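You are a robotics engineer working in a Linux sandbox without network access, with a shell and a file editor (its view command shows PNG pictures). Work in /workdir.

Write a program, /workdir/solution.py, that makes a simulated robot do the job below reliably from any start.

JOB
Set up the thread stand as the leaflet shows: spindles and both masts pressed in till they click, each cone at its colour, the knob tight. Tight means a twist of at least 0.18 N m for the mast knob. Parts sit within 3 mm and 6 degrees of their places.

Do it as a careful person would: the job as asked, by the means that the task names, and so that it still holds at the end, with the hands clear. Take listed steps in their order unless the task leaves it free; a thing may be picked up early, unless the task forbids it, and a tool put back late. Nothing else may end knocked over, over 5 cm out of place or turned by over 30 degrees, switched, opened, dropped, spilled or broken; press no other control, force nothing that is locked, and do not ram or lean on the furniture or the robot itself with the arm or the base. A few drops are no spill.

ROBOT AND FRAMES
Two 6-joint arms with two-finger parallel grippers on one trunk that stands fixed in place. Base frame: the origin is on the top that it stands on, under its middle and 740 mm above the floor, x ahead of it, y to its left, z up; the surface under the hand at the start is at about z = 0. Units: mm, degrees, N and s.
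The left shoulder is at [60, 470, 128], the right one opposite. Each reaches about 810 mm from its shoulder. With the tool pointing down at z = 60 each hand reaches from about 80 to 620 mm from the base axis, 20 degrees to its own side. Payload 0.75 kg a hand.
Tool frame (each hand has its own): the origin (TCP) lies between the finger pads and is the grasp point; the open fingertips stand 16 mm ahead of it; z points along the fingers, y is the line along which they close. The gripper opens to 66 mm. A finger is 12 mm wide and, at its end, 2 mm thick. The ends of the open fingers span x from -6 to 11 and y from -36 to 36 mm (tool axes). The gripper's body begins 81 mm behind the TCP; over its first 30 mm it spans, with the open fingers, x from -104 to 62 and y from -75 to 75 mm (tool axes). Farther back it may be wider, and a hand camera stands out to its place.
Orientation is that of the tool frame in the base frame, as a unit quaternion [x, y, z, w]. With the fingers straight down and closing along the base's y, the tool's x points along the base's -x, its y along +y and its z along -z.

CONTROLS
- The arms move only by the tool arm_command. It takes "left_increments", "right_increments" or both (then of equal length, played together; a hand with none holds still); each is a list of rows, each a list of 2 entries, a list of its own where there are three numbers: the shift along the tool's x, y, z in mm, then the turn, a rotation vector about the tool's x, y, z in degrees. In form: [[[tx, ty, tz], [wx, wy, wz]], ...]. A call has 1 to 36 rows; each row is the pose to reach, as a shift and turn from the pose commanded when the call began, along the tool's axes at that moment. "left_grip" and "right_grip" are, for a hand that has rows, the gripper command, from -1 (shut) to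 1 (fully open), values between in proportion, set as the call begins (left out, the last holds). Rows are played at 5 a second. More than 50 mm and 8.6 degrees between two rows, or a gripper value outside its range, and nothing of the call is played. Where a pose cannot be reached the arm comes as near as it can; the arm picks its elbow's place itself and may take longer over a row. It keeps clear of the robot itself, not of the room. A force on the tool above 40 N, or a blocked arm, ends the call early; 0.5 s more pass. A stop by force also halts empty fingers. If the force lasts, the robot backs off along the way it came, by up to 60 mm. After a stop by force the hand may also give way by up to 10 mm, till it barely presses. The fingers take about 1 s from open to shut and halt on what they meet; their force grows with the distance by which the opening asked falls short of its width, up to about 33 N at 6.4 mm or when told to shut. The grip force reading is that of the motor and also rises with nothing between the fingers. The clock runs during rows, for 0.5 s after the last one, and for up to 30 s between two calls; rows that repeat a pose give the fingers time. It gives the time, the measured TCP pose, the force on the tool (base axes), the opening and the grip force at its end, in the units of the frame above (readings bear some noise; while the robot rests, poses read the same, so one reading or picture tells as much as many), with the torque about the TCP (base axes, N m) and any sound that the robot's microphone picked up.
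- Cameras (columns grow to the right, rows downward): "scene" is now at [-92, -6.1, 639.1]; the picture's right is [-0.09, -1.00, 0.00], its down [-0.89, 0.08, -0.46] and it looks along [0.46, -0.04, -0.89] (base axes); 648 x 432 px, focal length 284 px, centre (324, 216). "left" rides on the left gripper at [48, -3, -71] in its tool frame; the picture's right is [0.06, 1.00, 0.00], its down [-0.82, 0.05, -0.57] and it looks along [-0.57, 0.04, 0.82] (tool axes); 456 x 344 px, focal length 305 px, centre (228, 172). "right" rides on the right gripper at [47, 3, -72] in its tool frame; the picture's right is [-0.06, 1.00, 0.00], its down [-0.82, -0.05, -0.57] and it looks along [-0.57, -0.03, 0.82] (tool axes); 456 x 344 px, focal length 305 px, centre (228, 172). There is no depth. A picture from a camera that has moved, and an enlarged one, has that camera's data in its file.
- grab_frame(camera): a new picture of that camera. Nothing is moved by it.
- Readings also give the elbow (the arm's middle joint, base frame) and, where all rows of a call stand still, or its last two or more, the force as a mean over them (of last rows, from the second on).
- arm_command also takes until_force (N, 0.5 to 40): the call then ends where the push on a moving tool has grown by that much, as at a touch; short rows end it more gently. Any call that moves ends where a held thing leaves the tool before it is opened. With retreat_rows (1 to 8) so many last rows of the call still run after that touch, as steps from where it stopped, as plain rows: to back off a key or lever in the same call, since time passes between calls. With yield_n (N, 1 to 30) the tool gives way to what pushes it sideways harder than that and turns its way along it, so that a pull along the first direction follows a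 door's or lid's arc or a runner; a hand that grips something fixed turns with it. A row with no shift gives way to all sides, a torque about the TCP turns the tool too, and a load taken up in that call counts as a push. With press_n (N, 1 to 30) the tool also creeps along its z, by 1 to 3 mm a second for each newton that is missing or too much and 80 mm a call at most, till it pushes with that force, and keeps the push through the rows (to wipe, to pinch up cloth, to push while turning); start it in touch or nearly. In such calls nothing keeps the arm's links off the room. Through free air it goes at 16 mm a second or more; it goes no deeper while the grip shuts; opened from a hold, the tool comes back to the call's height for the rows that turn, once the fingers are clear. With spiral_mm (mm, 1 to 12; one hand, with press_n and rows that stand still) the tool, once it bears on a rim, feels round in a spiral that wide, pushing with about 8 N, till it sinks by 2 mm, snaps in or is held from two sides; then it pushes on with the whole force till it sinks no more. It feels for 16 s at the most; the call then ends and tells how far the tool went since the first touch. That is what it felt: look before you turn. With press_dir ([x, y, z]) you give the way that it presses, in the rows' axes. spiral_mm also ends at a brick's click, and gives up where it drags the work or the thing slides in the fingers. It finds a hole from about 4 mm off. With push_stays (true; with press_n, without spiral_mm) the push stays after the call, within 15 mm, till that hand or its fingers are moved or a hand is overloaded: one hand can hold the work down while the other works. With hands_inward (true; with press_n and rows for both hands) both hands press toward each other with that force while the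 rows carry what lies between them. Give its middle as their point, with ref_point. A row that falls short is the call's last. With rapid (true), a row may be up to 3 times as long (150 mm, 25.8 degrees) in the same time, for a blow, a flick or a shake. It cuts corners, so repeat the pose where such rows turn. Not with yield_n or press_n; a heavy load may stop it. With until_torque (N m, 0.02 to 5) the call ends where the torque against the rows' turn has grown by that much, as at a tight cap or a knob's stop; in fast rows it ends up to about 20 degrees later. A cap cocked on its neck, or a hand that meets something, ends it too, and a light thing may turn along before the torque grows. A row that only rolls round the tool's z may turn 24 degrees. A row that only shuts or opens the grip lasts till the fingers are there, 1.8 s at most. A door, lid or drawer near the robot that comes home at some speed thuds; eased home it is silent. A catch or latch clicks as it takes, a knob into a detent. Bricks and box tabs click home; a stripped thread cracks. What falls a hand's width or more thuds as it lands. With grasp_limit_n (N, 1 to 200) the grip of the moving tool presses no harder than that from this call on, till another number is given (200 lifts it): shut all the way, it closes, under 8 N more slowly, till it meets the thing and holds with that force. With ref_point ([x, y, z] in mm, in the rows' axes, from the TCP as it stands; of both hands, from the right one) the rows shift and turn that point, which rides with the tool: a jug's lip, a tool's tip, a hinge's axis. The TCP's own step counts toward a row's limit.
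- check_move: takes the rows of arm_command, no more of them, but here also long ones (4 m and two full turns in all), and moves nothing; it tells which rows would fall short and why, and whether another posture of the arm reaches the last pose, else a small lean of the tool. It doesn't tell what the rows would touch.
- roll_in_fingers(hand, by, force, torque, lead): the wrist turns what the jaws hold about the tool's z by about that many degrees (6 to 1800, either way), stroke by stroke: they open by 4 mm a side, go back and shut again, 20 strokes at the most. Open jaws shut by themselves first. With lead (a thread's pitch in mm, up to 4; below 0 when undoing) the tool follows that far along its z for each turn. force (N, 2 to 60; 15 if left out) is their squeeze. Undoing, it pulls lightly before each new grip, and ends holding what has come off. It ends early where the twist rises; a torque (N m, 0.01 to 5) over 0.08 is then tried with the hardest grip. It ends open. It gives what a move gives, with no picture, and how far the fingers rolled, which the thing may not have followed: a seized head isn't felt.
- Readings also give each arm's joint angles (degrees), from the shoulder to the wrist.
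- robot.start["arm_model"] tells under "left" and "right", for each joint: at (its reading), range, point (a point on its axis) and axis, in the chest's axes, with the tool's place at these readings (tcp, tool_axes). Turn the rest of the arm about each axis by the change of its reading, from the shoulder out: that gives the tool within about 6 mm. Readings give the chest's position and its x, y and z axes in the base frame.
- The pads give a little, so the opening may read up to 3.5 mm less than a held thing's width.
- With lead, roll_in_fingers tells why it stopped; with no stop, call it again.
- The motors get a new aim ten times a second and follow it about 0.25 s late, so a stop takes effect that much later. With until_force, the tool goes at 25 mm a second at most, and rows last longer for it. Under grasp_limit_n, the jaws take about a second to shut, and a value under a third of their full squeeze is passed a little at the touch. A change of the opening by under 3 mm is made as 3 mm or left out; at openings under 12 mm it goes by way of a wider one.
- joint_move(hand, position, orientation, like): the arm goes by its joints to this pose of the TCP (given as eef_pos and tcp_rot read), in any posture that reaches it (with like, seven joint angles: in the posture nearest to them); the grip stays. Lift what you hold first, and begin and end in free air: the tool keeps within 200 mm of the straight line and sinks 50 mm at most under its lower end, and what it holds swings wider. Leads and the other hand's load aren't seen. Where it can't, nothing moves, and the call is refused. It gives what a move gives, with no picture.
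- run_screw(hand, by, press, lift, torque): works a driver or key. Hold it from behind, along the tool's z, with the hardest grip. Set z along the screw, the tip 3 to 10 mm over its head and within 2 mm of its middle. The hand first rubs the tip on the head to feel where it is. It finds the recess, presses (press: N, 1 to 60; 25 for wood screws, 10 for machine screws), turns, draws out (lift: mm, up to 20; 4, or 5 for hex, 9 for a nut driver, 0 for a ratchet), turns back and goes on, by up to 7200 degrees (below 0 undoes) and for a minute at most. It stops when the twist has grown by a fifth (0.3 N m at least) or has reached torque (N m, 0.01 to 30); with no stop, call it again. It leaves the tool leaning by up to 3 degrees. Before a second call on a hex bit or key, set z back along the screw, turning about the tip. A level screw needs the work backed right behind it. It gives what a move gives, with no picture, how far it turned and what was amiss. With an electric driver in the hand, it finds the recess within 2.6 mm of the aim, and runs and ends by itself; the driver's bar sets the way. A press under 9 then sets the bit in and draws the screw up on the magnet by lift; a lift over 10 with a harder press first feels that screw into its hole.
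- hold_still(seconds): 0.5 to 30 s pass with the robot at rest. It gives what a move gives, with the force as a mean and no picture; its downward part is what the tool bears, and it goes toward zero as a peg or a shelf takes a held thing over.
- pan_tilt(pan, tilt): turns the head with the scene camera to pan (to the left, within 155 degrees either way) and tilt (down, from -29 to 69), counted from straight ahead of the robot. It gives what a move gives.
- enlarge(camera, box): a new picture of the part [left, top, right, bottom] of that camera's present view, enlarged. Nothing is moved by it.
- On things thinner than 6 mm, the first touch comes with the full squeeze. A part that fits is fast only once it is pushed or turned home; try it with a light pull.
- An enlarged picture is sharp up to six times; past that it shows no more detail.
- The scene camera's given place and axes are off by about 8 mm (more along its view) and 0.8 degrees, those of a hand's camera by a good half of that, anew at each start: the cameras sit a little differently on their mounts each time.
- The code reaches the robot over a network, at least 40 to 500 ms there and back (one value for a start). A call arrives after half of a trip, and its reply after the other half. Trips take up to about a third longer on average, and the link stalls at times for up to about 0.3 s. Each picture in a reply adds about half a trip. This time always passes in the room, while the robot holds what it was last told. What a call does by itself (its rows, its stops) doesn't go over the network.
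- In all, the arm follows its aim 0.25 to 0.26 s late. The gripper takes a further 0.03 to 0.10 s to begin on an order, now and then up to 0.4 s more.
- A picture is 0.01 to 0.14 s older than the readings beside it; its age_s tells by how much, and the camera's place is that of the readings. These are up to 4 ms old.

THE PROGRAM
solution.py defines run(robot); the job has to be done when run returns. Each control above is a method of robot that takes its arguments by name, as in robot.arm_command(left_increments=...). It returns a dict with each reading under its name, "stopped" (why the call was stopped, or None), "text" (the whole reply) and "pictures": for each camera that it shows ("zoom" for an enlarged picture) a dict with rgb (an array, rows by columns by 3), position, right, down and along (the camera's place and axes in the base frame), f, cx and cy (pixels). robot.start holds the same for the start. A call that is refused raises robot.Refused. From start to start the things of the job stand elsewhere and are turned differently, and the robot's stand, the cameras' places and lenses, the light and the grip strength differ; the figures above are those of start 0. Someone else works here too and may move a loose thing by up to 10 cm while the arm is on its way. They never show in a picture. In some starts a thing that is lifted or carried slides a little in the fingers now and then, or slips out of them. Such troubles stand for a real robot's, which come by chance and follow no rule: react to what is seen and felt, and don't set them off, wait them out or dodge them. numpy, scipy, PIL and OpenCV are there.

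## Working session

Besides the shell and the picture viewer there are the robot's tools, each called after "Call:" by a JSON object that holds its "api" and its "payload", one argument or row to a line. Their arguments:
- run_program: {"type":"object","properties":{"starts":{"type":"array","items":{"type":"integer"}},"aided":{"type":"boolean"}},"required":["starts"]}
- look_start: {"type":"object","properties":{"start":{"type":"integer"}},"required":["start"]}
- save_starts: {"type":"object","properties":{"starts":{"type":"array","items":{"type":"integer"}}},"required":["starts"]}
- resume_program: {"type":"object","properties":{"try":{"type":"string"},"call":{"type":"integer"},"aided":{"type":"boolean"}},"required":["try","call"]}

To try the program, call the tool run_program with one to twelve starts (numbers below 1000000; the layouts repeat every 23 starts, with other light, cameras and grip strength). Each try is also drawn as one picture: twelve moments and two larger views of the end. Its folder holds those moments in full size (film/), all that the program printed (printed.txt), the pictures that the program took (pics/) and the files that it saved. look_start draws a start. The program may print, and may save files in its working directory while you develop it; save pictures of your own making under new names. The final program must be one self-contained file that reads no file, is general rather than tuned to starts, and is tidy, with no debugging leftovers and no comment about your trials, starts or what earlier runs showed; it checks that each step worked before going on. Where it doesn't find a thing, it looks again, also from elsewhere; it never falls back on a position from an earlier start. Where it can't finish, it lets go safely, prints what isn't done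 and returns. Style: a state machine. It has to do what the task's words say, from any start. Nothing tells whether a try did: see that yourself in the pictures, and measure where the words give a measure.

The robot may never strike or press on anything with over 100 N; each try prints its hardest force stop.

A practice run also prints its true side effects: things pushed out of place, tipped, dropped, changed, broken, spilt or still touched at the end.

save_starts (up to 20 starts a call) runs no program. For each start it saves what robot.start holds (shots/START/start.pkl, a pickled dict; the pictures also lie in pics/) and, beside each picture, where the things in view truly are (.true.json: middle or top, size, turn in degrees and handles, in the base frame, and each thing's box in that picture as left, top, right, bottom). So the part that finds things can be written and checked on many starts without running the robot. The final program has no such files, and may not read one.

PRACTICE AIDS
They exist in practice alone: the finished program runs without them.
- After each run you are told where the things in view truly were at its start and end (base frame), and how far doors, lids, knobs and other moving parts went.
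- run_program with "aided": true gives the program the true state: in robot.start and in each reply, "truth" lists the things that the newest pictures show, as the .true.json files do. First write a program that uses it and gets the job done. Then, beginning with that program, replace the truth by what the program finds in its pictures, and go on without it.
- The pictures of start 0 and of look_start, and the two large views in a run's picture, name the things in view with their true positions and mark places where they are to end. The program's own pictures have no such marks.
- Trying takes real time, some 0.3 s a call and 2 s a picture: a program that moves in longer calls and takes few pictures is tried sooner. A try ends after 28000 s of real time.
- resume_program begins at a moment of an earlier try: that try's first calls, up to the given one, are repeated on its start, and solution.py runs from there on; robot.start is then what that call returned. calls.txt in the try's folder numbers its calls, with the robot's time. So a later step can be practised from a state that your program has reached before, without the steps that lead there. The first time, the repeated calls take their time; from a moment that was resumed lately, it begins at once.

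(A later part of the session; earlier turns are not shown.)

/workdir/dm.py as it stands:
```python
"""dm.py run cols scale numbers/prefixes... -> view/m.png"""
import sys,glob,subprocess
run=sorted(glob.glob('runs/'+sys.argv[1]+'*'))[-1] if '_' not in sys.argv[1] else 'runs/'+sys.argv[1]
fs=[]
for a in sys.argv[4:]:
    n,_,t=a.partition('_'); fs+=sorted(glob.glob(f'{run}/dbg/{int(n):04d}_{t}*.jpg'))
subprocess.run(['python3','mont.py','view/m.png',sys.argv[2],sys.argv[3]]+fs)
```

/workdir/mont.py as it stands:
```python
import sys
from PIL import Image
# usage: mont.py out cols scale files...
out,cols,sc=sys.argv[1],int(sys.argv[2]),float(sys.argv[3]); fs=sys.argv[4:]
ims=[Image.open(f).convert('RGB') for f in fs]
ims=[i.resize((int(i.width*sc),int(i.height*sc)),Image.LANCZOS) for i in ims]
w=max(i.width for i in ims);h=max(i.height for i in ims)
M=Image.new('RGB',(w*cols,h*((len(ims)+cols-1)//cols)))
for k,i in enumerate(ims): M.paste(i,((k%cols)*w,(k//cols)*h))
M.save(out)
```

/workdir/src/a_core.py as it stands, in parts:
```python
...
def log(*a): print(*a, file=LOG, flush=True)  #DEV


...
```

Call:
{"api": "resume_program", "payload": {
  "try": "045_start134",
  "call": 577,
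  "aided": true
}}

```text
start 134: the program ran to its end; ended at 1194 s after 1 calls; force stops 0; side effects: mast knob is still touched; picture: runs/046_start134/film.png
truly, at the start (base frame, mm): thread stand base middle [523.0, 18.0, 20.0], turned 5.0 degrees; cone holder middle [143.0, -228.0, 16.0], turned -28.0 degrees; overlock cone middle [350.0, 232.0, 48.0], turned -101.0 degrees; cone holder middle [532.0, -106.0, 16.0], turned 24.0 degrees; overlock cone middle [240.0, 254.0, 48.0], turned -72.0 degrees; cone holder middle [350.0, -147.0, 16.0], turned 155.0 degrees; overlock cone middle [374.0, 398.0, 48.0], turned 20.0 degrees; cone holder middle [354.0, -362.0, 16.0], turned 91.0 degrees; overlock cone middle [202.0, 466.0, 48.0], turned -111.0 degrees; thread guide bar middle [181.0, 55.0, 7.0], turned -122.0 degrees; spindle middle [516.0, -189.0, 59.0], turned -79.0 degrees; spindle middle [523.0, -226.0, 59.0], turned -79.0 degrees; spindle middle [531.0, -263.0, 59.0], turned -79.0 degrees; spindle middle [538.0, -300.0, 59.0], turned -79.0 degrees; lower mast middle [546.0, -340.0, 83.0], turned -79.0 degrees; mast extension middle [443.0, -275.0, 58.0], turned -87.0 degrees
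truly, at the end (base frame, mm): thread stand base middle [236.0, -89.0, 20.0], turned 17.0 degrees; overlock cone middle [95.0, -128.0, 75.0], turned -144.0 degrees; overlock cone middle [178.0, -102.0, 75.0], turned -71.0 degrees; overlock cone middle [292.0, -69.0, 75.0], turned -39.0 degrees; overlock cone middle [375.0, -45.0, 75.0], turned 40.0 degrees; thread guide bar middle [235.0, -85.0, 249.0], turned 10.0 degrees; lower mast middle [235.0, -85.0, 90.0], turned 17.0 degrees; mast extension middle [235.0, -85.0, 210.0], turned -76.0 degrees; mast knob middle [235.0, -85.0, 266.0], turned -82.0 degrees; leaflet middle [605.0, 381.0, 133.0], turned -72.0 degrees; spindle block middle [529.0, -266.0, 13.0], turned -77.0 degrees
thread stand base [236.0, -89.0, 20.0] 17.0 0
thread guide bar [235.0, -85.0, 249.0] 10.0 0
lower mast [235.0, -85.0, 90.0] 17.0 0
mast extension [235.0, -85.0, 210.0] -76.0 0
mast knob [235.0, -85.0, 266.0] -82.0 0
```

Call:
{"api": "resume_program", "payload": {
  "try": "045_start134",
  "call": 541,
  "aided": true
}}

```text
start 134: the program ran to its end; ended at 1092 s after 1 calls; force stops 0; side effects: mast knob is still touched; picture: runs/047_start134/film.png
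truly, at the start (base frame, mm): thread stand base middle [523.0, 18.0, 20.0], turned 5.0 degrees; cone holder middle [143.0, -228.0, 16.0], turned -28.0 degrees; overlock cone middle [350.0, 232.0, 48.0], turned -101.0 degrees; cone holder middle [532.0, -106.0, 16.0], turned 24.0 degrees; overlock cone middle [240.0, 254.0, 48.0], turned -72.0 degrees; cone holder middle [350.0, -147.0, 16.0], turned 155.0 degrees; overlock cone middle [374.0, 398.0, 48.0], turned 20.0 degrees; cone holder middle [354.0, -362.0, 16.0], turned 91.0 degrees; overlock cone middle [202.0, 466.0, 48.0], turned -111.0 degrees; thread guide bar middle [181.0, 55.0, 7.0], turned -122.0 degrees; spindle middle [516.0, -189.0, 59.0], turned -79.0 degrees; spindle middle [523.0, -226.0, 59.0], turned -79.0 degrees; spindle middle [531.0, -263.0, 59.0], turned -79.0 degrees; spindle middle [538.0, -300.0, 59.0], turned -79.0 degrees; lower mast middle [546.0, -340.0, 83.0], turned -79.0 degrees; mast extension middle [443.0, -275.0, 58.0], turned -87.0 degrees
truly, at the end (base frame, mm): thread stand base middle [236.0, -89.0, 20.0], turned 17.0 degrees; overlock cone middle [95.0, -128.0, 75.0], turned -144.0 degrees; overlock cone middle [178.0, -102.0, 75.0], turned -71.0 degrees; overlock cone middle [292.0, -69.0, 75.0], turned -39.0 degrees; overlock cone middle [375.0, -45.0, 75.0], turned 40.0 degrees; thread guide bar middle [235.0, -86.0, 250.0], turned 17.0 degrees; lower mast middle [235.0, -85.0, 90.0], turned 17.0 degrees; mast extension middle [235.0, -86.0, 210.0], turned -74.0 degrees; mast knob middle [235.0, -86.0, 272.0], turned -152.0 degrees; leaflet middle [605.0, 381.0, 133.0], turned -72.0 degrees; spindle block middle [529.0, -266.0, 13.0], turned -77.0 degrees
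thread stand base [236.0, -89.0, 20.0] 17.0 0
thread guide bar [235.0, -86.0, 250.0] 17.0 0
lower mast [235.0, -85.0, 90.0] 17.0 0
mast extension [235.0, -86.0, 210.0] -74.0 0
mast knob [235.0, -86.0, 272.0] -152.0 0
```

```bash
cd /workdir && L=runs/045_start134/log.txt; grep -nE "snap|^press|^pick|press [0-9]" $L | cut -c1-120 | tail -32; for r in 127 130; do echo; grep -E "snap|^press|^pick (lower|mast)|press [0-9]|SETBACK|placed_(ext|mast)" runs/045_start$r/log.txt | sed -n '/pick lower/,$p' | cut -c1-120; done
```

```text
207:press spindle right
210:      press 12 [0.04 0.44 0.03] F [1.0, 2.4, 13.3]
211:      press 18 [-0.54 -0.51  0.07] F [-0.2, 0.9, 11.3]
212:      press 23 [ 0.12 -0.13 -0.04] F [0.3, 0.8, 20.6]
213:      press 27 [ 0.1  -0.56 -0.01] F [1.1, 3.7, 25.4]
214:      #187 arm_command ['heard: snap']
215:      press 31 [-0.15 -0.51 -1.01] F [2.3, 4.1, 24.3]
219:pick spindle [ 533.82 -307.08   15.  ] lean 0 to -145.0 [  91.44 -128.02   12.7 ] lean 0 right tilt 10 10 cost 0.1
240:press spindle right
243:      press 12 [-0.16 -0.15 -1.7 ] F [0.5, -0.4, 12.4]
244:      press 18 [-0.17 -0.47 -1.85] F [0.3, 1.3, 18.5]
245:      #215 arm_command ['heard: snap']
246:      press 23 [ 0.   -0.28 -2.94] F [-1.7, 0.7, 19.3]
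250:pick cone holder [ 346.76 -149.88    0.  ] lean 0 to 145.0 [369.94 -46.04  23.2 ] lean 0 right tilt 0 0 cost 0.7
275:pick cone holder [ 138.53 -229.66    0.  ] lean 0 to 60.0 [288.15 -69.75  23.2 ] lean 0 right tilt 0 0 cost 0.6
299:pick cone holder [ 528.8  -109.49    0.  ] lean 0 to -60.0 [ 173.24 -103.87   23.2 ] lean 0 right tilt 10 10 cost 0.
330:pick cone holder [ 528.23 -106.36   -0.46] lean 0 to -60.0 [ 173.24 -103.87   23.2 ] lean 0 right tilt 10 10 cost 1.
354:pick cone holder [ 348.48 -364.      0.  ] lean 0 to -145.0 [  91.29 -128.12   23.2 ] lean 0 right tilt 0 0 cost 0.6
378:pick yellow cone [202.39 467.12   0.  ] lean 0 to 145.0 [369.77 -45.75  26.  ] lean 0 left tilt -30 -30 cost 1.7
401:pick orange cone [348.8  230.68   0.  ] lean 0 to -145.0 [  91.62 -127.8    26.  ] lean 0 left tilt 30 30 cost 1.0
425:pick purple cone [374.55 397.85   0.  ] lean 0 to 60.0 [288.24 -69.8   26.  ] lean 0 left tilt 20 20 cost 0.7
448:pick teal cone [238.59 253.31   0.  ] lean 0 to -60.0 [ 173.14 -103.75   26.  ] lean 0 left tilt 20 20 cost 0.7
471:pick lower mast [ 540.85 -346.93    4.  ] lean 0 to 0.0 [230.69 -86.77  12.  ] lean 0 right tilt 0 0 cost 0.0
496:      #442 arm_command ['heard: snap']
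515:pick mast extension [ 437.29 -276.76    0.  ] lean 0 to 0.0 [231.41 -87.05 151.5 ] lean 0 right tilt 10 10 cost 0.1
542:press mast extension right
545:      press 12 [-0.01 -0.15 -1.24] F [1.8, 4.9, 7.1]
546:      press 18 [ 0.   -2.14 -1.4 ] F [-1.1, -0.9, 5.5]
547:      #487 arm_command ['heard: snap']
548:      press 23 [-1.96 -0.77 -2.85] F [1.3, 1.4, 19.3]
552:pick guide bar [255.18 104.33   0.  ] lean 0 to 0.0 [231.41 -87.05 241.5 ] lean 0 right tilt -15 -15 cost 2.3
576:pick knob [ 103.9  -313.59    0.  ] lean 0 to 0.0 [231.41 -87.05 261.  ] lean 0 right tilt -15 -15 cost 1.5

pick lower mast [ 353.64 -430.1     4.  ] lean 0 to 0.0 [252.23 -71.87  12.  ] lean 0 right tilt 0 0 cost 0.0
   #434 placed_mast q=0.76 n=56 d [ 0.3 -1.2  1.4 -0.   0.4 -0.5] at [252.3 -73.1  13.4]
press lower mast right
      press 12 [ 1.25  0.02 -3.5 ] F [1.7, 1.0, 11.4]
      press 18 [ 0.93  0.   -3.55] F [1.6, 2.6, 18.7]
      press 23 [ 0.48  0.25 -3.56] F [0.7, 0.8, 20.4]
      #441 arm_command ['heard: snap']
      press 27 [ 0.55  0.04 -4.44] F [0.2, 2.4, 25.0]
pick mast extension [ 271.69 -314.2     0.  ] lean 0 to 0.0 [252.23 -71.87 151.5 ] lean 0 right tilt 10 10 cost 0.2
   #462 placed_extension q=0.73 n=55 d [-1.5 -1.4  0.6  0.  -0.  -0.3] at [254.5 -73.4 152.1]
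press mast extension right
      press 12 [-0.79 -0.58 -4.01] F [-0.4, 0.5, -0.1]
      press 18 [-1.16 -2.48 -9.1 ] F [1.2, 0.2, 0.7]
      press 23 [ -2.93  -0.47 -22.03] F [-3.1, -0.1, 7.4]
SETBACK press the mast extension did not click
   #481 placed_extension q=0.68 n=66 d [ 1.6  0.9  0.5 -0.1 -0.4  0.3] at [254.1 -73.5 152. ]
press mast extension right
      press 12 [ 0.47 -1.02 -1.22] F [0.6, 1.1, 1.4]
      press 18 [-0.17 -1.54 -2.79] F [1.3, 1.3, 13.1]
      #487 arm_command ['heard: snap']
      press 23 [-0.03 -1.56 -3.86] F [0.9, 1.8, 19.8]

pick lower mast [ 422.61 -355.9     4.  ] lean 0 to 0.0 [194.31 -45.74  12.  ] lean 0 right tilt 0 0 cost 0.0
   #439 placed_mast q=0.81 n=58 d [-1.3 -0.4  1.5  0.  -0.3 -0.3] at [193.  -45.3  13.5]
press lower mast right
      press 12 [-0.15 -1.14 -2.22] F [-0.8, 1.1, 0.7]
      press 18 [-0.59 -2.94 -5.08] F [0.9, 1.4, 10.0]
      press 23 [-0.8  -2.63 -5.14] F [0.0, 0.7, 16.3]
      #447 arm_command ['heard: snap']
      press 27 [-0.42 -2.63 -6.21] F [-0.5, 0.4, 25.3]
pick mast extension [ 364.54 -345.59    0.  ] lean 0 to 0.0 [194.31 -45.74 151.5 ] lean 0 right tilt 10 10 cost 0.1
   #470 placed_extension q=0.81 n=50 d [ 0.3  0.9  0.3 -0.4 -0.4  0.2] at [193.3 -45.5 151.8]
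press mast extension right
      press 12 [ 1.59 -0.28 -1.89] F [0.4, 3.2, 1.6]
      press 18 [ 0.32 -2.11 -7.18] F [0.8, 0.3, 0.3]
      press 23 [  1.94  -1.01 -19.01] F [2.9, -0.8, 8.3]
SETBACK press the mast extension did not click
   #489 placed_extension q=0.78 n=45 d [-0.3 -0.9  0.6  0.3  0.5 -0.1] at [193.3 -45.6 152.1]
press mast extension right
      press 12 [ 0.29  0.25 -2.82] F [0.0, 3.1, 2.2]
      press 18 [-0.02 -0.48 -4.61] F [0.4, 0.8, 9.7]
      press 23 [-0.13 -2.47 -4.9 ] F [1.4, 2.7, 20.8]
      press 27 [-0.63 -2.69 -5.03] F [-0.7, -1.4, 20.4]
      #497 arm_command ['heard: snap']
      press 31 [-1.33 -1.84 -6.  ] F [-0.1, -2.5, 24.1]
```

Call:
{"api": "resume_program", "payload": {
  "try": "045_start134",
  "call": 489,
  "aided": true
}}

```text
start 134: the program ran to its end; ended at 991 s after 1 calls; force stops 0; side effects: none; picture: runs/048_start134/film.png
truly, at the start (base frame, mm): thread stand base middle [523.0, 18.0, 20.0], turned 5.0 degrees; cone holder middle [143.0, -228.0, 16.0], turned -28.0 degrees; overlock cone middle [350.0, 232.0, 48.0], turned -101.0 degrees; cone holder middle [532.0, -106.0, 16.0], turned 24.0 degrees; overlock cone middle [240.0, 254.0, 48.0], turned -72.0 degrees; cone holder middle [350.0, -147.0, 16.0], turned 155.0 degrees; overlock cone middle [374.0, 398.0, 48.0], turned 20.0 degrees; cone holder middle [354.0, -362.0, 16.0], turned 91.0 degrees; overlock cone middle [202.0, 466.0, 48.0], turned -111.0 degrees; thread guide bar middle [181.0, 55.0, 7.0], turned -122.0 degrees; spindle middle [516.0, -189.0, 59.0], turned -79.0 degrees; spindle middle [523.0, -226.0, 59.0], turned -79.0 degrees; spindle middle [531.0, -263.0, 59.0], turned -79.0 degrees; spindle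 middle [538.0, -300.0, 59.0], turned -79.0 degrees; lower mast middle [546.0, -340.0, 83.0], turned -79.0 degrees; mast extension middle [443.0, -275.0, 58.0], turned -87.0 degrees
truly, at the end (base frame, mm): thread stand base middle [236.0, -89.0, 20.0], turned 17.0 degrees; overlock cone middle [95.0, -128.0, 75.0], turned -144.0 degrees; overlock cone middle [178.0, -102.0, 75.0], turned -71.0 degrees; cone holder middle [374.0, -44.0, 39.0], turned 171.0 degrees; overlock cone middle [292.0, -69.0, 75.0], turned -39.0 degrees; overlock cone middle [375.0, -45.0, 75.0], turned 40.0 degrees; thread guide bar middle [258.0, 106.0, 7.0], turned 15.0 degrees; spindle middle [292.0, -68.0, 56.0], turned -148.0 degrees; lower mast middle [235.0, -85.0, 90.0], turned 17.0 degrees; mast extension middle [235.0, -85.0, 210.0], turned -74.0 degrees; mast knob middle [108.0, -312.0, 9.0], turned 87.0 degrees; leaflet middle [605.0, 381.0, 133.0], turned -72.0 degrees; spindle block middle [529.0, -266.0, 13.0], turned -77.0 degrees
thread stand base [236.0, -89.0, 20.0] 17.0 0
thread guide bar [258.0, 106.0, 7.0] 15.0 0
lower mast [235.0, -85.0, 90.0] 17.0 0
mast extension [235.0, -85.0, 210.0] -74.0 0
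mast knob [108.0, -312.0, 9.0] 87.0 0
```

```bash
cd /workdir && L=runs/045_start134/log.txt; sed -n '480,514p' $L | cut -c1-150; echo; python3 - <<'E'
import glob,re,collections
# snaps by state
C=collections.Counter()
for f in sorted(glob.glob('/workdir/runs/0[34][0-9]_*/log.txt')):
    st=None;th=None;n=0
    for l in open(f):
        if l.startswith('== '): st=l.split()[2]
        if l.startswith('pick '): th=l[5:].split('[')[0].strip()
        if 'snap' in l and 'heard' in l:
            C[st,th]+=1; n+=1
            if st!='press': print(f.split('/')[-2],st,th,l.strip()[:80])
    if n>6: print('many',f,n)
print(C)
E
```

```text
      opening 0 15.1 33.1
      held [-0.21 -1.51  2.24 -0.04  0.05  0.17]
      glide [ 1.11 -0.02  2.86] [ 0.1 -0.2 -0.1] z 171.1 [-1.7, 0.2, -3.0]
== #429 place t=885
   #431 held_mast q=0.67 n=42 d [ -0.9  -0.1 -11.7  -0.1   0.2  -0. ] at [229.5 -87.1  49.7]
   #431 base q=0.90 n=34 d [ 0.8 -0.3  0.   0.   0.  -0.1] at [231.5 -86.8   0. ]
      glide [-0.87  0.53 -1.96] [-0.2  0.3  0.1] z 191.5 [2.1, 4.4, 0.8]
      glide [0.16 0.53 1.05] [0.  0.  0.1] z 185.5 [-0.2, 3.8, 1.1]
      glide [ 0.38 -0.92 -0.96] [ 0.3 -0.3  0. ] z 179.6 [1.4, 4.3, -0.3]
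      glide [ 0.58  1.04 12.05] [ 1.1 -0.5 -0.2] z 160.5 [-1.3, -1.8, 20.6]
      glide [ 0.23 -0.89  4.27] [ 0.1 -0.2  0.1] z 168.6 [-0.1, -3.1, -0.4]
      glide [ 0.65  1.02 11.73] [ 1.6 -0.7  0. ] z 160.5 [-1.1, -0.5, 23.1]
      glide [-0.3   0.18  4.17] [ 0.5  0.2 -1.2] z 168.2 [-3.0, -3.9, 4.9]
      glide [ 0.77  0.99 11.7 ] [ 1.2 -0.3  0.1] z 160.5 [-1.6, -0.6, 22.7]
      glide [ 0.12 -0.05  4.08] [ 0.7 -0.1  0.4] z 168.2 [-0.7, -0.6, 7.8]
      glide [0.12 0.5  3.77] [ 0.   0.2 -0.3] z 168.3 [-3.0, -6.0, 3.5]
      #442 arm_command ['heard: snap']
      glide [-0.88 -0.73  9.54] [ 0.8 -0.1 -0.1] z 160.5 [-1.5, -3.3, 22.1]
      glide [-1.16  0.31  4.02] [ 0.4  0.1 -0. ] z 166.0 [-4.4, -4.1, 3.8]
      glide [-0.87 -0.82  9.49] [ 0.7 -0.1 -0. ] z 160.5 [-3.1, -4.9, 21.3]
      #445 arm_command ['heard: pop']
      glide [-0.01 -0.43 -4.09] [-0.7  0.3 -0. ] z 206.5 [-0.2, -0.2, -2.6]
   #446 held_mast q=0.73 n=52 d [  0.5   0.2 -13.6   0.   -0.5  -0. ] at [230.4 -87.6  45.3]
   #446 base q=0.88 n=36 d [-0.2 -0.2  0.   0.   0.  -0. ] at [231.4 -87.1   0. ]
      glide [ 0.45 -0.37  1.17] [ 0.5 -0.3 -0. ] z 205.1 [-1.3, -3.8, -3.0]
      glide [ 1.05 -0.47  1.43] [ 0.1 -0.2 -0.1] z 199.1 [0.9, 0.8, 0.7]
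      glide [ 0.73 -0.59 -0.85] [-0.1 -0.1 -0.1] z 199.1 [0.4, 0.6, 0.3]
      glide [0.13 0.1  0.3 ] [-0.1 -0.   0. ] z 191.3 [0.0, 0.9, 0.3]
      glide [-0.28  0.61  0.19] [-0.3 -0.   0.1] z 174.1 [0.3, 0.6, 0.9]
      glide [0.71 0.85 2.43] [ 0.  -0.1  0. ] z 168.6 [-0.7, 2.5, 13.5]
      opening 35.5 35.2 0.1
      glide [-0.39 -0.36  1.2 ] [ 0.3 -0.2 -0.1] z 224.2 [0.4, 0.3, -2.9]
   #456 placed_mast q=0.55 n=40 d [-0.9  0.5  0.5  0.3 -0.1  0. ] at [230.4 -86.8  12.5]
== #456 choose t=932
== #456 pick t=932

033_start7 place spindle #245 arm_command ['heard: snap']
035_start2 place mast extension #528 arm_command ['heard: snap']
045_start134 place lower mast #442 arm_command ['heard: snap']
Counter({('press', 'spindle'): 256, ('press', 'lower mast'): 52, ('press', 'mast extension'): 51, ('place', 'spindle'): 1, ('place', 'mast extension'): 1, ('place', 'lower mast'): 1})
```

```bash
cd /workdir && cat runs/*/log.txt | grep -o "heard: [^']*" | sort | uniq -c; grep -l "heard: .*pop" runs/*/log.txt; python3 dm.py 045_start134 3 1 431_held 446_held 456; grep -h "held_mast\|held_ext\|held_spindle" runs/04[35]*/log.txt runs/037*/log.txt | awk '{ if ($0 ~ /d \[/) print }' | sed -E 's/.*(held_[a-z]+) q=([0-9.]+).*d \[ *([-0-9.]+) +([-0-9.]+) +([-0-9.]+).*/\1 \2 \5/' | awk '$3<-4 || $3>4 || $2<0.55'
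```

```text
      1 heard: pop
    379 heard: snap
     54 heard: thud
      1 heard: thud, thud
runs/045_start134/log.txt
held_spindle 0.29 0.3
held_spindle 0.70 -14.8
held_spindle 0.54 -0.1
held_spindle 0.85 -24.3
held_spindle 0.42 -0.
held_spindle 0.51 -0.1
held_mast 0.67 -11.7
held_mast 0.73 -13.6
held_spindle 0.53 -0.1
held_spindle 0.68 -22.8
```

View /workdir/view/m.png

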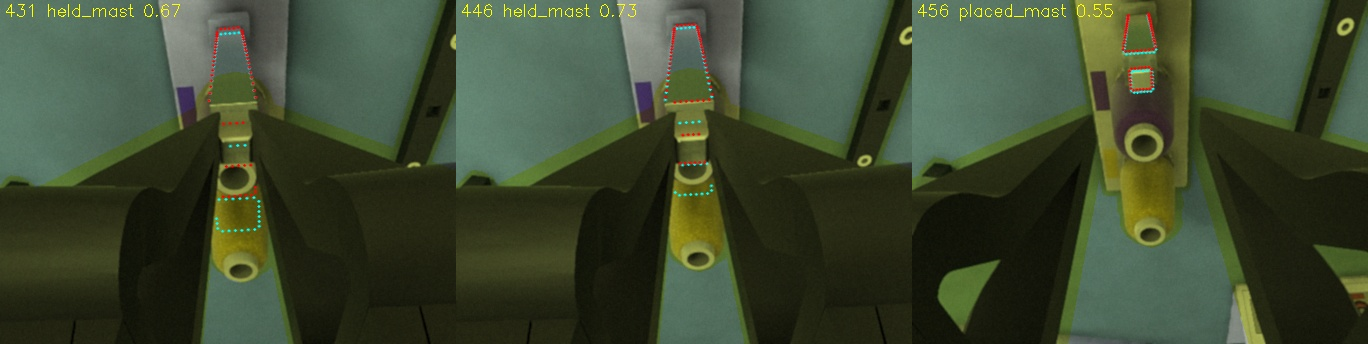

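```bash
cd /workdir && ls && wc -l src/*.py && cat src/e_arm.py
```

```text
build.py
cal.pkl
cal2.pkl
dm.py
e1.py
ed.py
exp
geo.py
h0.txt
h9.txt
mk2.py
mk_set.py
mont.py
mounts.pkl
off.py
ov.py
pics
pnp.pkl
pnp2.pkl
runs
sb.py
sets
sets2
shots
sim_a.txt
sim_b.txt
sl.py
solution.py
src
src_bak10
src_bak11
src_bak12
src_bak7
src_bak8
src_bak9
start0
t1.py
t2.py
t_base.py
t_c.py
t_cal.py
t_cal2.py
t_chg.py
t_chk.py
t_chk2.py
t_chk3.py
t_chk4.py
t_chk5.py
t_chk6.py
t_col.py
t_cone.py
t_edge.py
t_fall.py
t_fall2.py
t_fin.py
t_free.py
t_fric.py
t_geo.py
t_geo2.py
t_grip.py
t_h2.py
t_h3.py
t_h4.py
t_h5.py
t_held.py
t_hit.py
t_hunt.py
t_id.py
t_kin.py
t_lean.py
t_list.py
t_near.py
t_ov.py
t_plan.py
t_res.py
t_rev.py
t_route.py
t_sight.py
t_sim.py
t_st.py
t_sur.py
t_top.py
t_tr.py
t_tr2.py
t_tr3.py
t_tr4.py
t_tr5.py
t_tr6.py
t_up.py
t_upq.py
t_wall.py
t_why.py
t_wr.py
t_z.py
tl.py
u1.txt
u2.txt
view
worlds.pkl
worlds_old.pkl
   192 src/a_core.py
   303 src/b_fit.py
   257 src/c_shapes.py
    81 src/d_rig.py
   240 src/e_arm.py
   394 src/f_world.py
   560 src/g_plan.py
   532 src/h_job.py
    37 src/i_dev.py
    15 src/kin0.py
    77 src/v0.py
    39 src/xlib.py
  2727 total


# ---------------------------------------------------------------- the robot

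class Rig:
    """The robot with its latest readings and its calibration."""

    def __init__(self, robot):
        self.robot, self.reading, self.clicks = robot, robot.start, 0
        self.calibration = Calibration(robot.start)
        self.arms = {hand: Arm(self, hand) for hand in HANDS}

    def call(self, control, **arguments):
        try:
            reply = getattr(self.robot, control)(**arguments)
        except self.robot.Refused as refusal:
            raise Setback(f"{control} was refused: {refusal}")
        if "left_eef_pos" in reply:
            self.reading = reply
        self.clicks += "snap" in str(reply.get("heard"))
        self.calls = getattr(self, "calls", 0) + 1  #DEV
        more = [l for l in reply["text"].split("\n") if not l.startswith(("left_", "right_", "chest", "head", "time", "left joints", "right joints", "stops so far"))]  #DEV
        if more and control not in ("grab_frame", "enlarge"): log("      #%d" % self.calls, control, more)  #DEV
        return reply

    def view(self, picture, camera):
        view = View(picture, camera)
        view.pose = self.calibration.camera(camera, view.reported)
        view.number = self.calls  #DEV
        return view

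    def overview(self):
        """A sharp picture of the whole table, put together from six enlarged ones."""
        tiles = [[self.call("enlarge", camera="scene", box=[left, top, left + 216, top + 144])["pictures"]["zoom"]
                  for left in (0, 216, 432)] for top in (60, 204)]
        rgb = np.vstack([np.hstack([tile["rgb"] for tile in row]) for row in tiles])
        return self.view({**tiles[0][0], "rgb": rgb}, "scene")


class Arm:
    """Moves a hand to true poses, allowing for its joints' offsets, sag and friction."""

    STIFFNESS = np.array([200, 350, 350, 100, 150, 50]) * 1000.0    # of the joints, N mm per radian
    STICK = np.array([0.04, 0.12, 0.12, 0.15, 0.12, 0.15]) * DEG    # a joint is not reversed for less
    TOUCH = 5.5                                                     # a greater force is no noise

    def __init__(self, rig, hand):
        self.rig, self.hand, self.joints = rig, hand, (None, None)
        self.resync(0)

    def read(self, what):
        return self.rig.reading[f"{self.hand}_{what}"]

    def read_joints(self):
        """The joint angles that agree best with both the joints' readings and the tool's."""
        if self.joints[0] is not self.rig.reading:
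            q = np.delete(self.read("joint angles"), 2) * DEG * ((-1, 1, 1, -1, 1, -1) if self.hand == "left" else 1)
            weights = 1 / np.repeat([0.08, 0.06 * DEG], 3)
            J = jacobian(self.hand, q) * weights[:, None]
            misfit = difference(read_pose(self.rig.reading, self.hand), forward(self.hand, q)) * weights
            self.joints = self.rig.reading, q + np.linalg.solve(J.T @ J + np.eye(6) / (0.03 * DEG) ** 2, J.T @ misfit)
        return self.joints[1]

    def pose(self):
        return forward(self.hand, self.read_joints() + self.rig.calibration.offsets(self.hand))

    def opening(self):
        return self.read("gripper_width")

    def force(self):
        return np.array(self.read("wrist_force"))

    def touches(self):
        return norm(self.force()) > self.TOUCH

    def look(self, spare=0.0):
        """The hand camera's view with the fingers covered, but for so much more between them."""
        view = self.rig.view(self.rig.call("grab_frame", camera=self.hand)["pictures"][self.hand], self.hand)
        for side in (-1, 1):
            view.hide(apply(self.pose(), finger_points(self.opening() + spare, side, back=-60)), margin=1.0)
        return view

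    def hide_in(self, view):
        corner, elbow, wrist, T = links(self.hand, inverse(self.hand, self.pose()))
        joints = [SHOULDER[self.hand], corner, elbow, wrist]
        for ends in zip(joints, joints[1:]):
            view.hide(np.vstack([end + skin(rod(45, -40, 40)) for end in ends]))
        view.hide(apply(T, hand_points(66)), margin=12)

    def trailing(self):
        """For each joint, how far (-1 to 1) the aim has gone into the friction's dead band."""
        q = self.read_joints()
        sag, band = joint_friction(self.hand, q)
        return np.clip((self.aim - q - sag) / band, -1, 1)

    def aims(self, poses):
        """The joint aims that make the hand pass through these poses, and the last trailing."""
        q, trailing, aims = self.read_joints(), self.trailing(), []
        for T in poses:
            wanted = inverse(self.hand, T)
            if wanted is None:
                raise Setback("a pose is out of reach")
            wanted = wanted - self.rig.calibration.offsets(self.hand)
            way = np.sign(wanted - q)
            moves = np.abs(wanted - q) > self.STICK * (1 - trailing * way) / 2
            q, trailing = np.where(moves, wanted, q), np.where(moves, way, trailing)
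            sag, band = joint_friction(self.hand, q)
            aims.append(q + sag + band * trailing)
        return aims, trailing

    def lead(self, force):
        """How far the aim has to lead the joints for the hand to push with this force."""
        return force @ jacobian(self.hand, self.read_joints())[:3] / self.STIFFNESS

    def command(self, aims, opening=None, **options):
        """Plays joint aims in one call; tells why it was stopped, if it was."""
        to_start = inv(forward(self.hand, self.aim))
        rows = [twist(to_start @ forward(self.hand, aim)) for aim in aims]
        options[self.hand + "_increments"] = [[r[:3].tolist(), (r[3:] / DEG).tolist()] for r in rows]
        if opening is not None:
            options[self.hand + "_grip"] = float(np.clip(opening / 33 - 1, -1, 1))
        stopped = self.rig.call("arm_command", **options)["stopped"]
        TRACE.append((self.hand, self.aim, np.array(aims), self.read_joints(), self.read("wrist_force") + self.read("moment"), stopped, self.opening(), self.rig.calls))  #DEV
        self.aim = self.read_joints() if stopped else aims[-1]
        return stopped

    def play(self, aims, opening=None):
        """Plays any number of joint aims, with more between them where a step is too long for a row."""
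        rows = [self.aim]
        for aim in aims:
            step = twist(inv(forward(self.hand, rows[-1])) @ forward(self.hand, aim))
            n = int(max(norm(step[:3]) / 46, norm(step[3:]) / (8 * DEG))) + 1
            rows += list(np.linspace(rows[-1], aim, n + 1)[1:])
        for some in np.array_split(rows[1:] + rows[-1:], (len(rows) + 35) // 36):
            stopped = self.command(some, opening)
            if stopped:
                raise Setback(f"the {self.hand} arm was stopped: {stopped}")

    def resync(self, trailing):
        q = self.read_joints()
        sag, band = joint_friction(self.hand, q)
        self.aim = q + sag + band * trailing

    def glide(self, *route, step=15.0, opening=None):
        """Goes through the poses of a route in straight lines."""
        self.follow([T for A, B in zip((self.pose(), *route), route) for T in straight(A, B, step)], opening)
        if step < 15: log("      glide", self.pose()[:3, 3] - route[-1][:3, 3], (rotvec(self.pose() @ inv(route[-1])) / DEG).round(1), "z %.1f" % route[-1][2, 3], self.read("wrist_force"))  #DEV

    def swing(self, T, opening=None):
        """Goes to T with every joint turning evenly."""
        joints = np.linspace(inverse(self.hand, self.pose()), inverse(self.hand, T), int(effort(self.pose(), T) / 30) + 2)
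        self.follow([forward(self.hand, q) for q in joints[1:]], opening)

    def follow(self, poses, opening=None):
        before = self.read_joints()
        aims, trailing = self.aims(poses)
        self.play(aims, opening)
        if not self.touches():
            went_along = (self.read_joints() - before) * trailing > 0.05 * DEG
            self.resync(np.where(went_along, trailing, self.trailing()))

    def ease(self, T, hops, back=UP):
        """Comes to T from one side in hops, each of which corrects the error of the one before."""
        for hop in hops:
            self.glide(shifted(T, back * hop), step=6)

    def settle(self, T, within=1.2):
        """Corrects what is left of the error at T, unless the hand touches something."""
        for allowed in np.array([1, 1, 1, 2, 2]) * within:
            if norm(difference(self.pose(), T)[:3] * (1, 1, 0.7)) > allowed and not self.touches():
                self.glide(T, step=6)

    def feel_down(self, most):
        """Goes down in short hops until the hand touches something."""
        start = self.pose()
        for depth in np.arange(2, most + 1, 2):
            if not self.touches():
                self.glide(shifted(start, -UP * depth), step=6)

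    def relax(self):
        """Takes the push off the hand where it stands."""
        q = self.read_joints()
        self.play(np.linspace(self.aim, q + joint_friction(self.hand, q)[0], 4)[1:])

    def bear_down(self, force):
        """Leans on what the hand holds, by this much more than the joints' friction takes up."""
        q, lead = self.read_joints(), self.lead(-UP * force)
        sag, band = joint_friction(self.hand, q)
        self.play(np.linspace(self.aim, q + sag + lead + band * np.clip(lead / (0.1 * DEG), -1, 1), 3)[1:])
        log("      bear", self.pose()[:3, 3], self.read("wrist_force"))  #DEV

    def set_opening(self, opening):
        self.play([self.aim] * 3, opening)
        log("      opening", opening, self.opening(), self.read("gripper_force"))  #DEV
        return self.opening()

    def press(self, forces=(12, 18, 23, 27, 31, 34, 36, 38, 39)):
        """Pushes down harder and harder until there is a click; tells whether there was."""
        clicks, start = self.rig.clicks, self.pose()
        for force in forces:
            strayed = (self.pose() - start)[:3, 3]
            wanted = (self.force() - UP * force) * (0.4, 0.4, 1) - strayed * (1, 1, 0)
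            aims = np.linspace(self.aim, self.aim + self.lead(wanted), 5)[[1, 2, 3, 4, 4, 4]]
            stopped = self.command(aims)
            log("      press", force, self.pose()[:3, 3] - start[:3, 3], "F", self.read("wrist_force"))  #DEV
            if stopped or self.rig.clicks > clicks or norm(self.pose()[:3, 3] - start[:3, 3]) > 14:
                break
        self.relax()
        return self.rig.clicks > clicks

    def haul(self, poses, force):
        """Passes through poses against about this force, leaning in by as much more as the hand lags.

        It ends early when what it holds begins to work out of the fingers.
        """
        aims, lean, opening = self.aims(poses)[0], self.lead(force), self.opening()
        for i in range(0, len(poses), 3):
            if self.opening() < opening - 0.5:
                break
            self.play([aim + lean for aim in aims[i:i + 3]])
            lean += 0.7 * (inverse(self.hand, poses[i:i + 3][-1]) - inverse(self.hand, self.pose()))
            log("      haul", self.pose()[:3, 3] - poses[i:i + 3][-1][:3, 3], lean / DEG, self.read("wrist_force"), self.opening())  #DEV
        self.relax()

    def roll(self, to, step, **options):
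        """Turns the last joint alone; tells why it was stopped, if it was."""
        end = np.r_[self.aim[:5], to]
        stopped = self.command(np.linspace(self.aim, end, int(abs(to - self.aim[5]) / step) + 2)[1:], **options)
        self.aim = np.r_[end[:5], self.aim[5]]
        log("      roll", (self.read_joints()[5] / DEG).round(1), "lag %.1f" % ((self.aim[5] - self.read_joints()[5]) / DEG), self.pose()[:3, 3], "F", self.read("wrist_force"), "M", self.read("moment"), self.opening())  #DEV
        return stopped

    def wring(self, torque):
        """Turns the last joint on by degrees until it twists this hard; tells the most that it did."""
        twists = [0.0]
        while len(twists) < 14 and twists[-1] < torque:
            self.roll(self.aim[5] + DEG, DEG)
            twists.append(self.read("moment")[2])
        self.relax()
        return max(twists)
```

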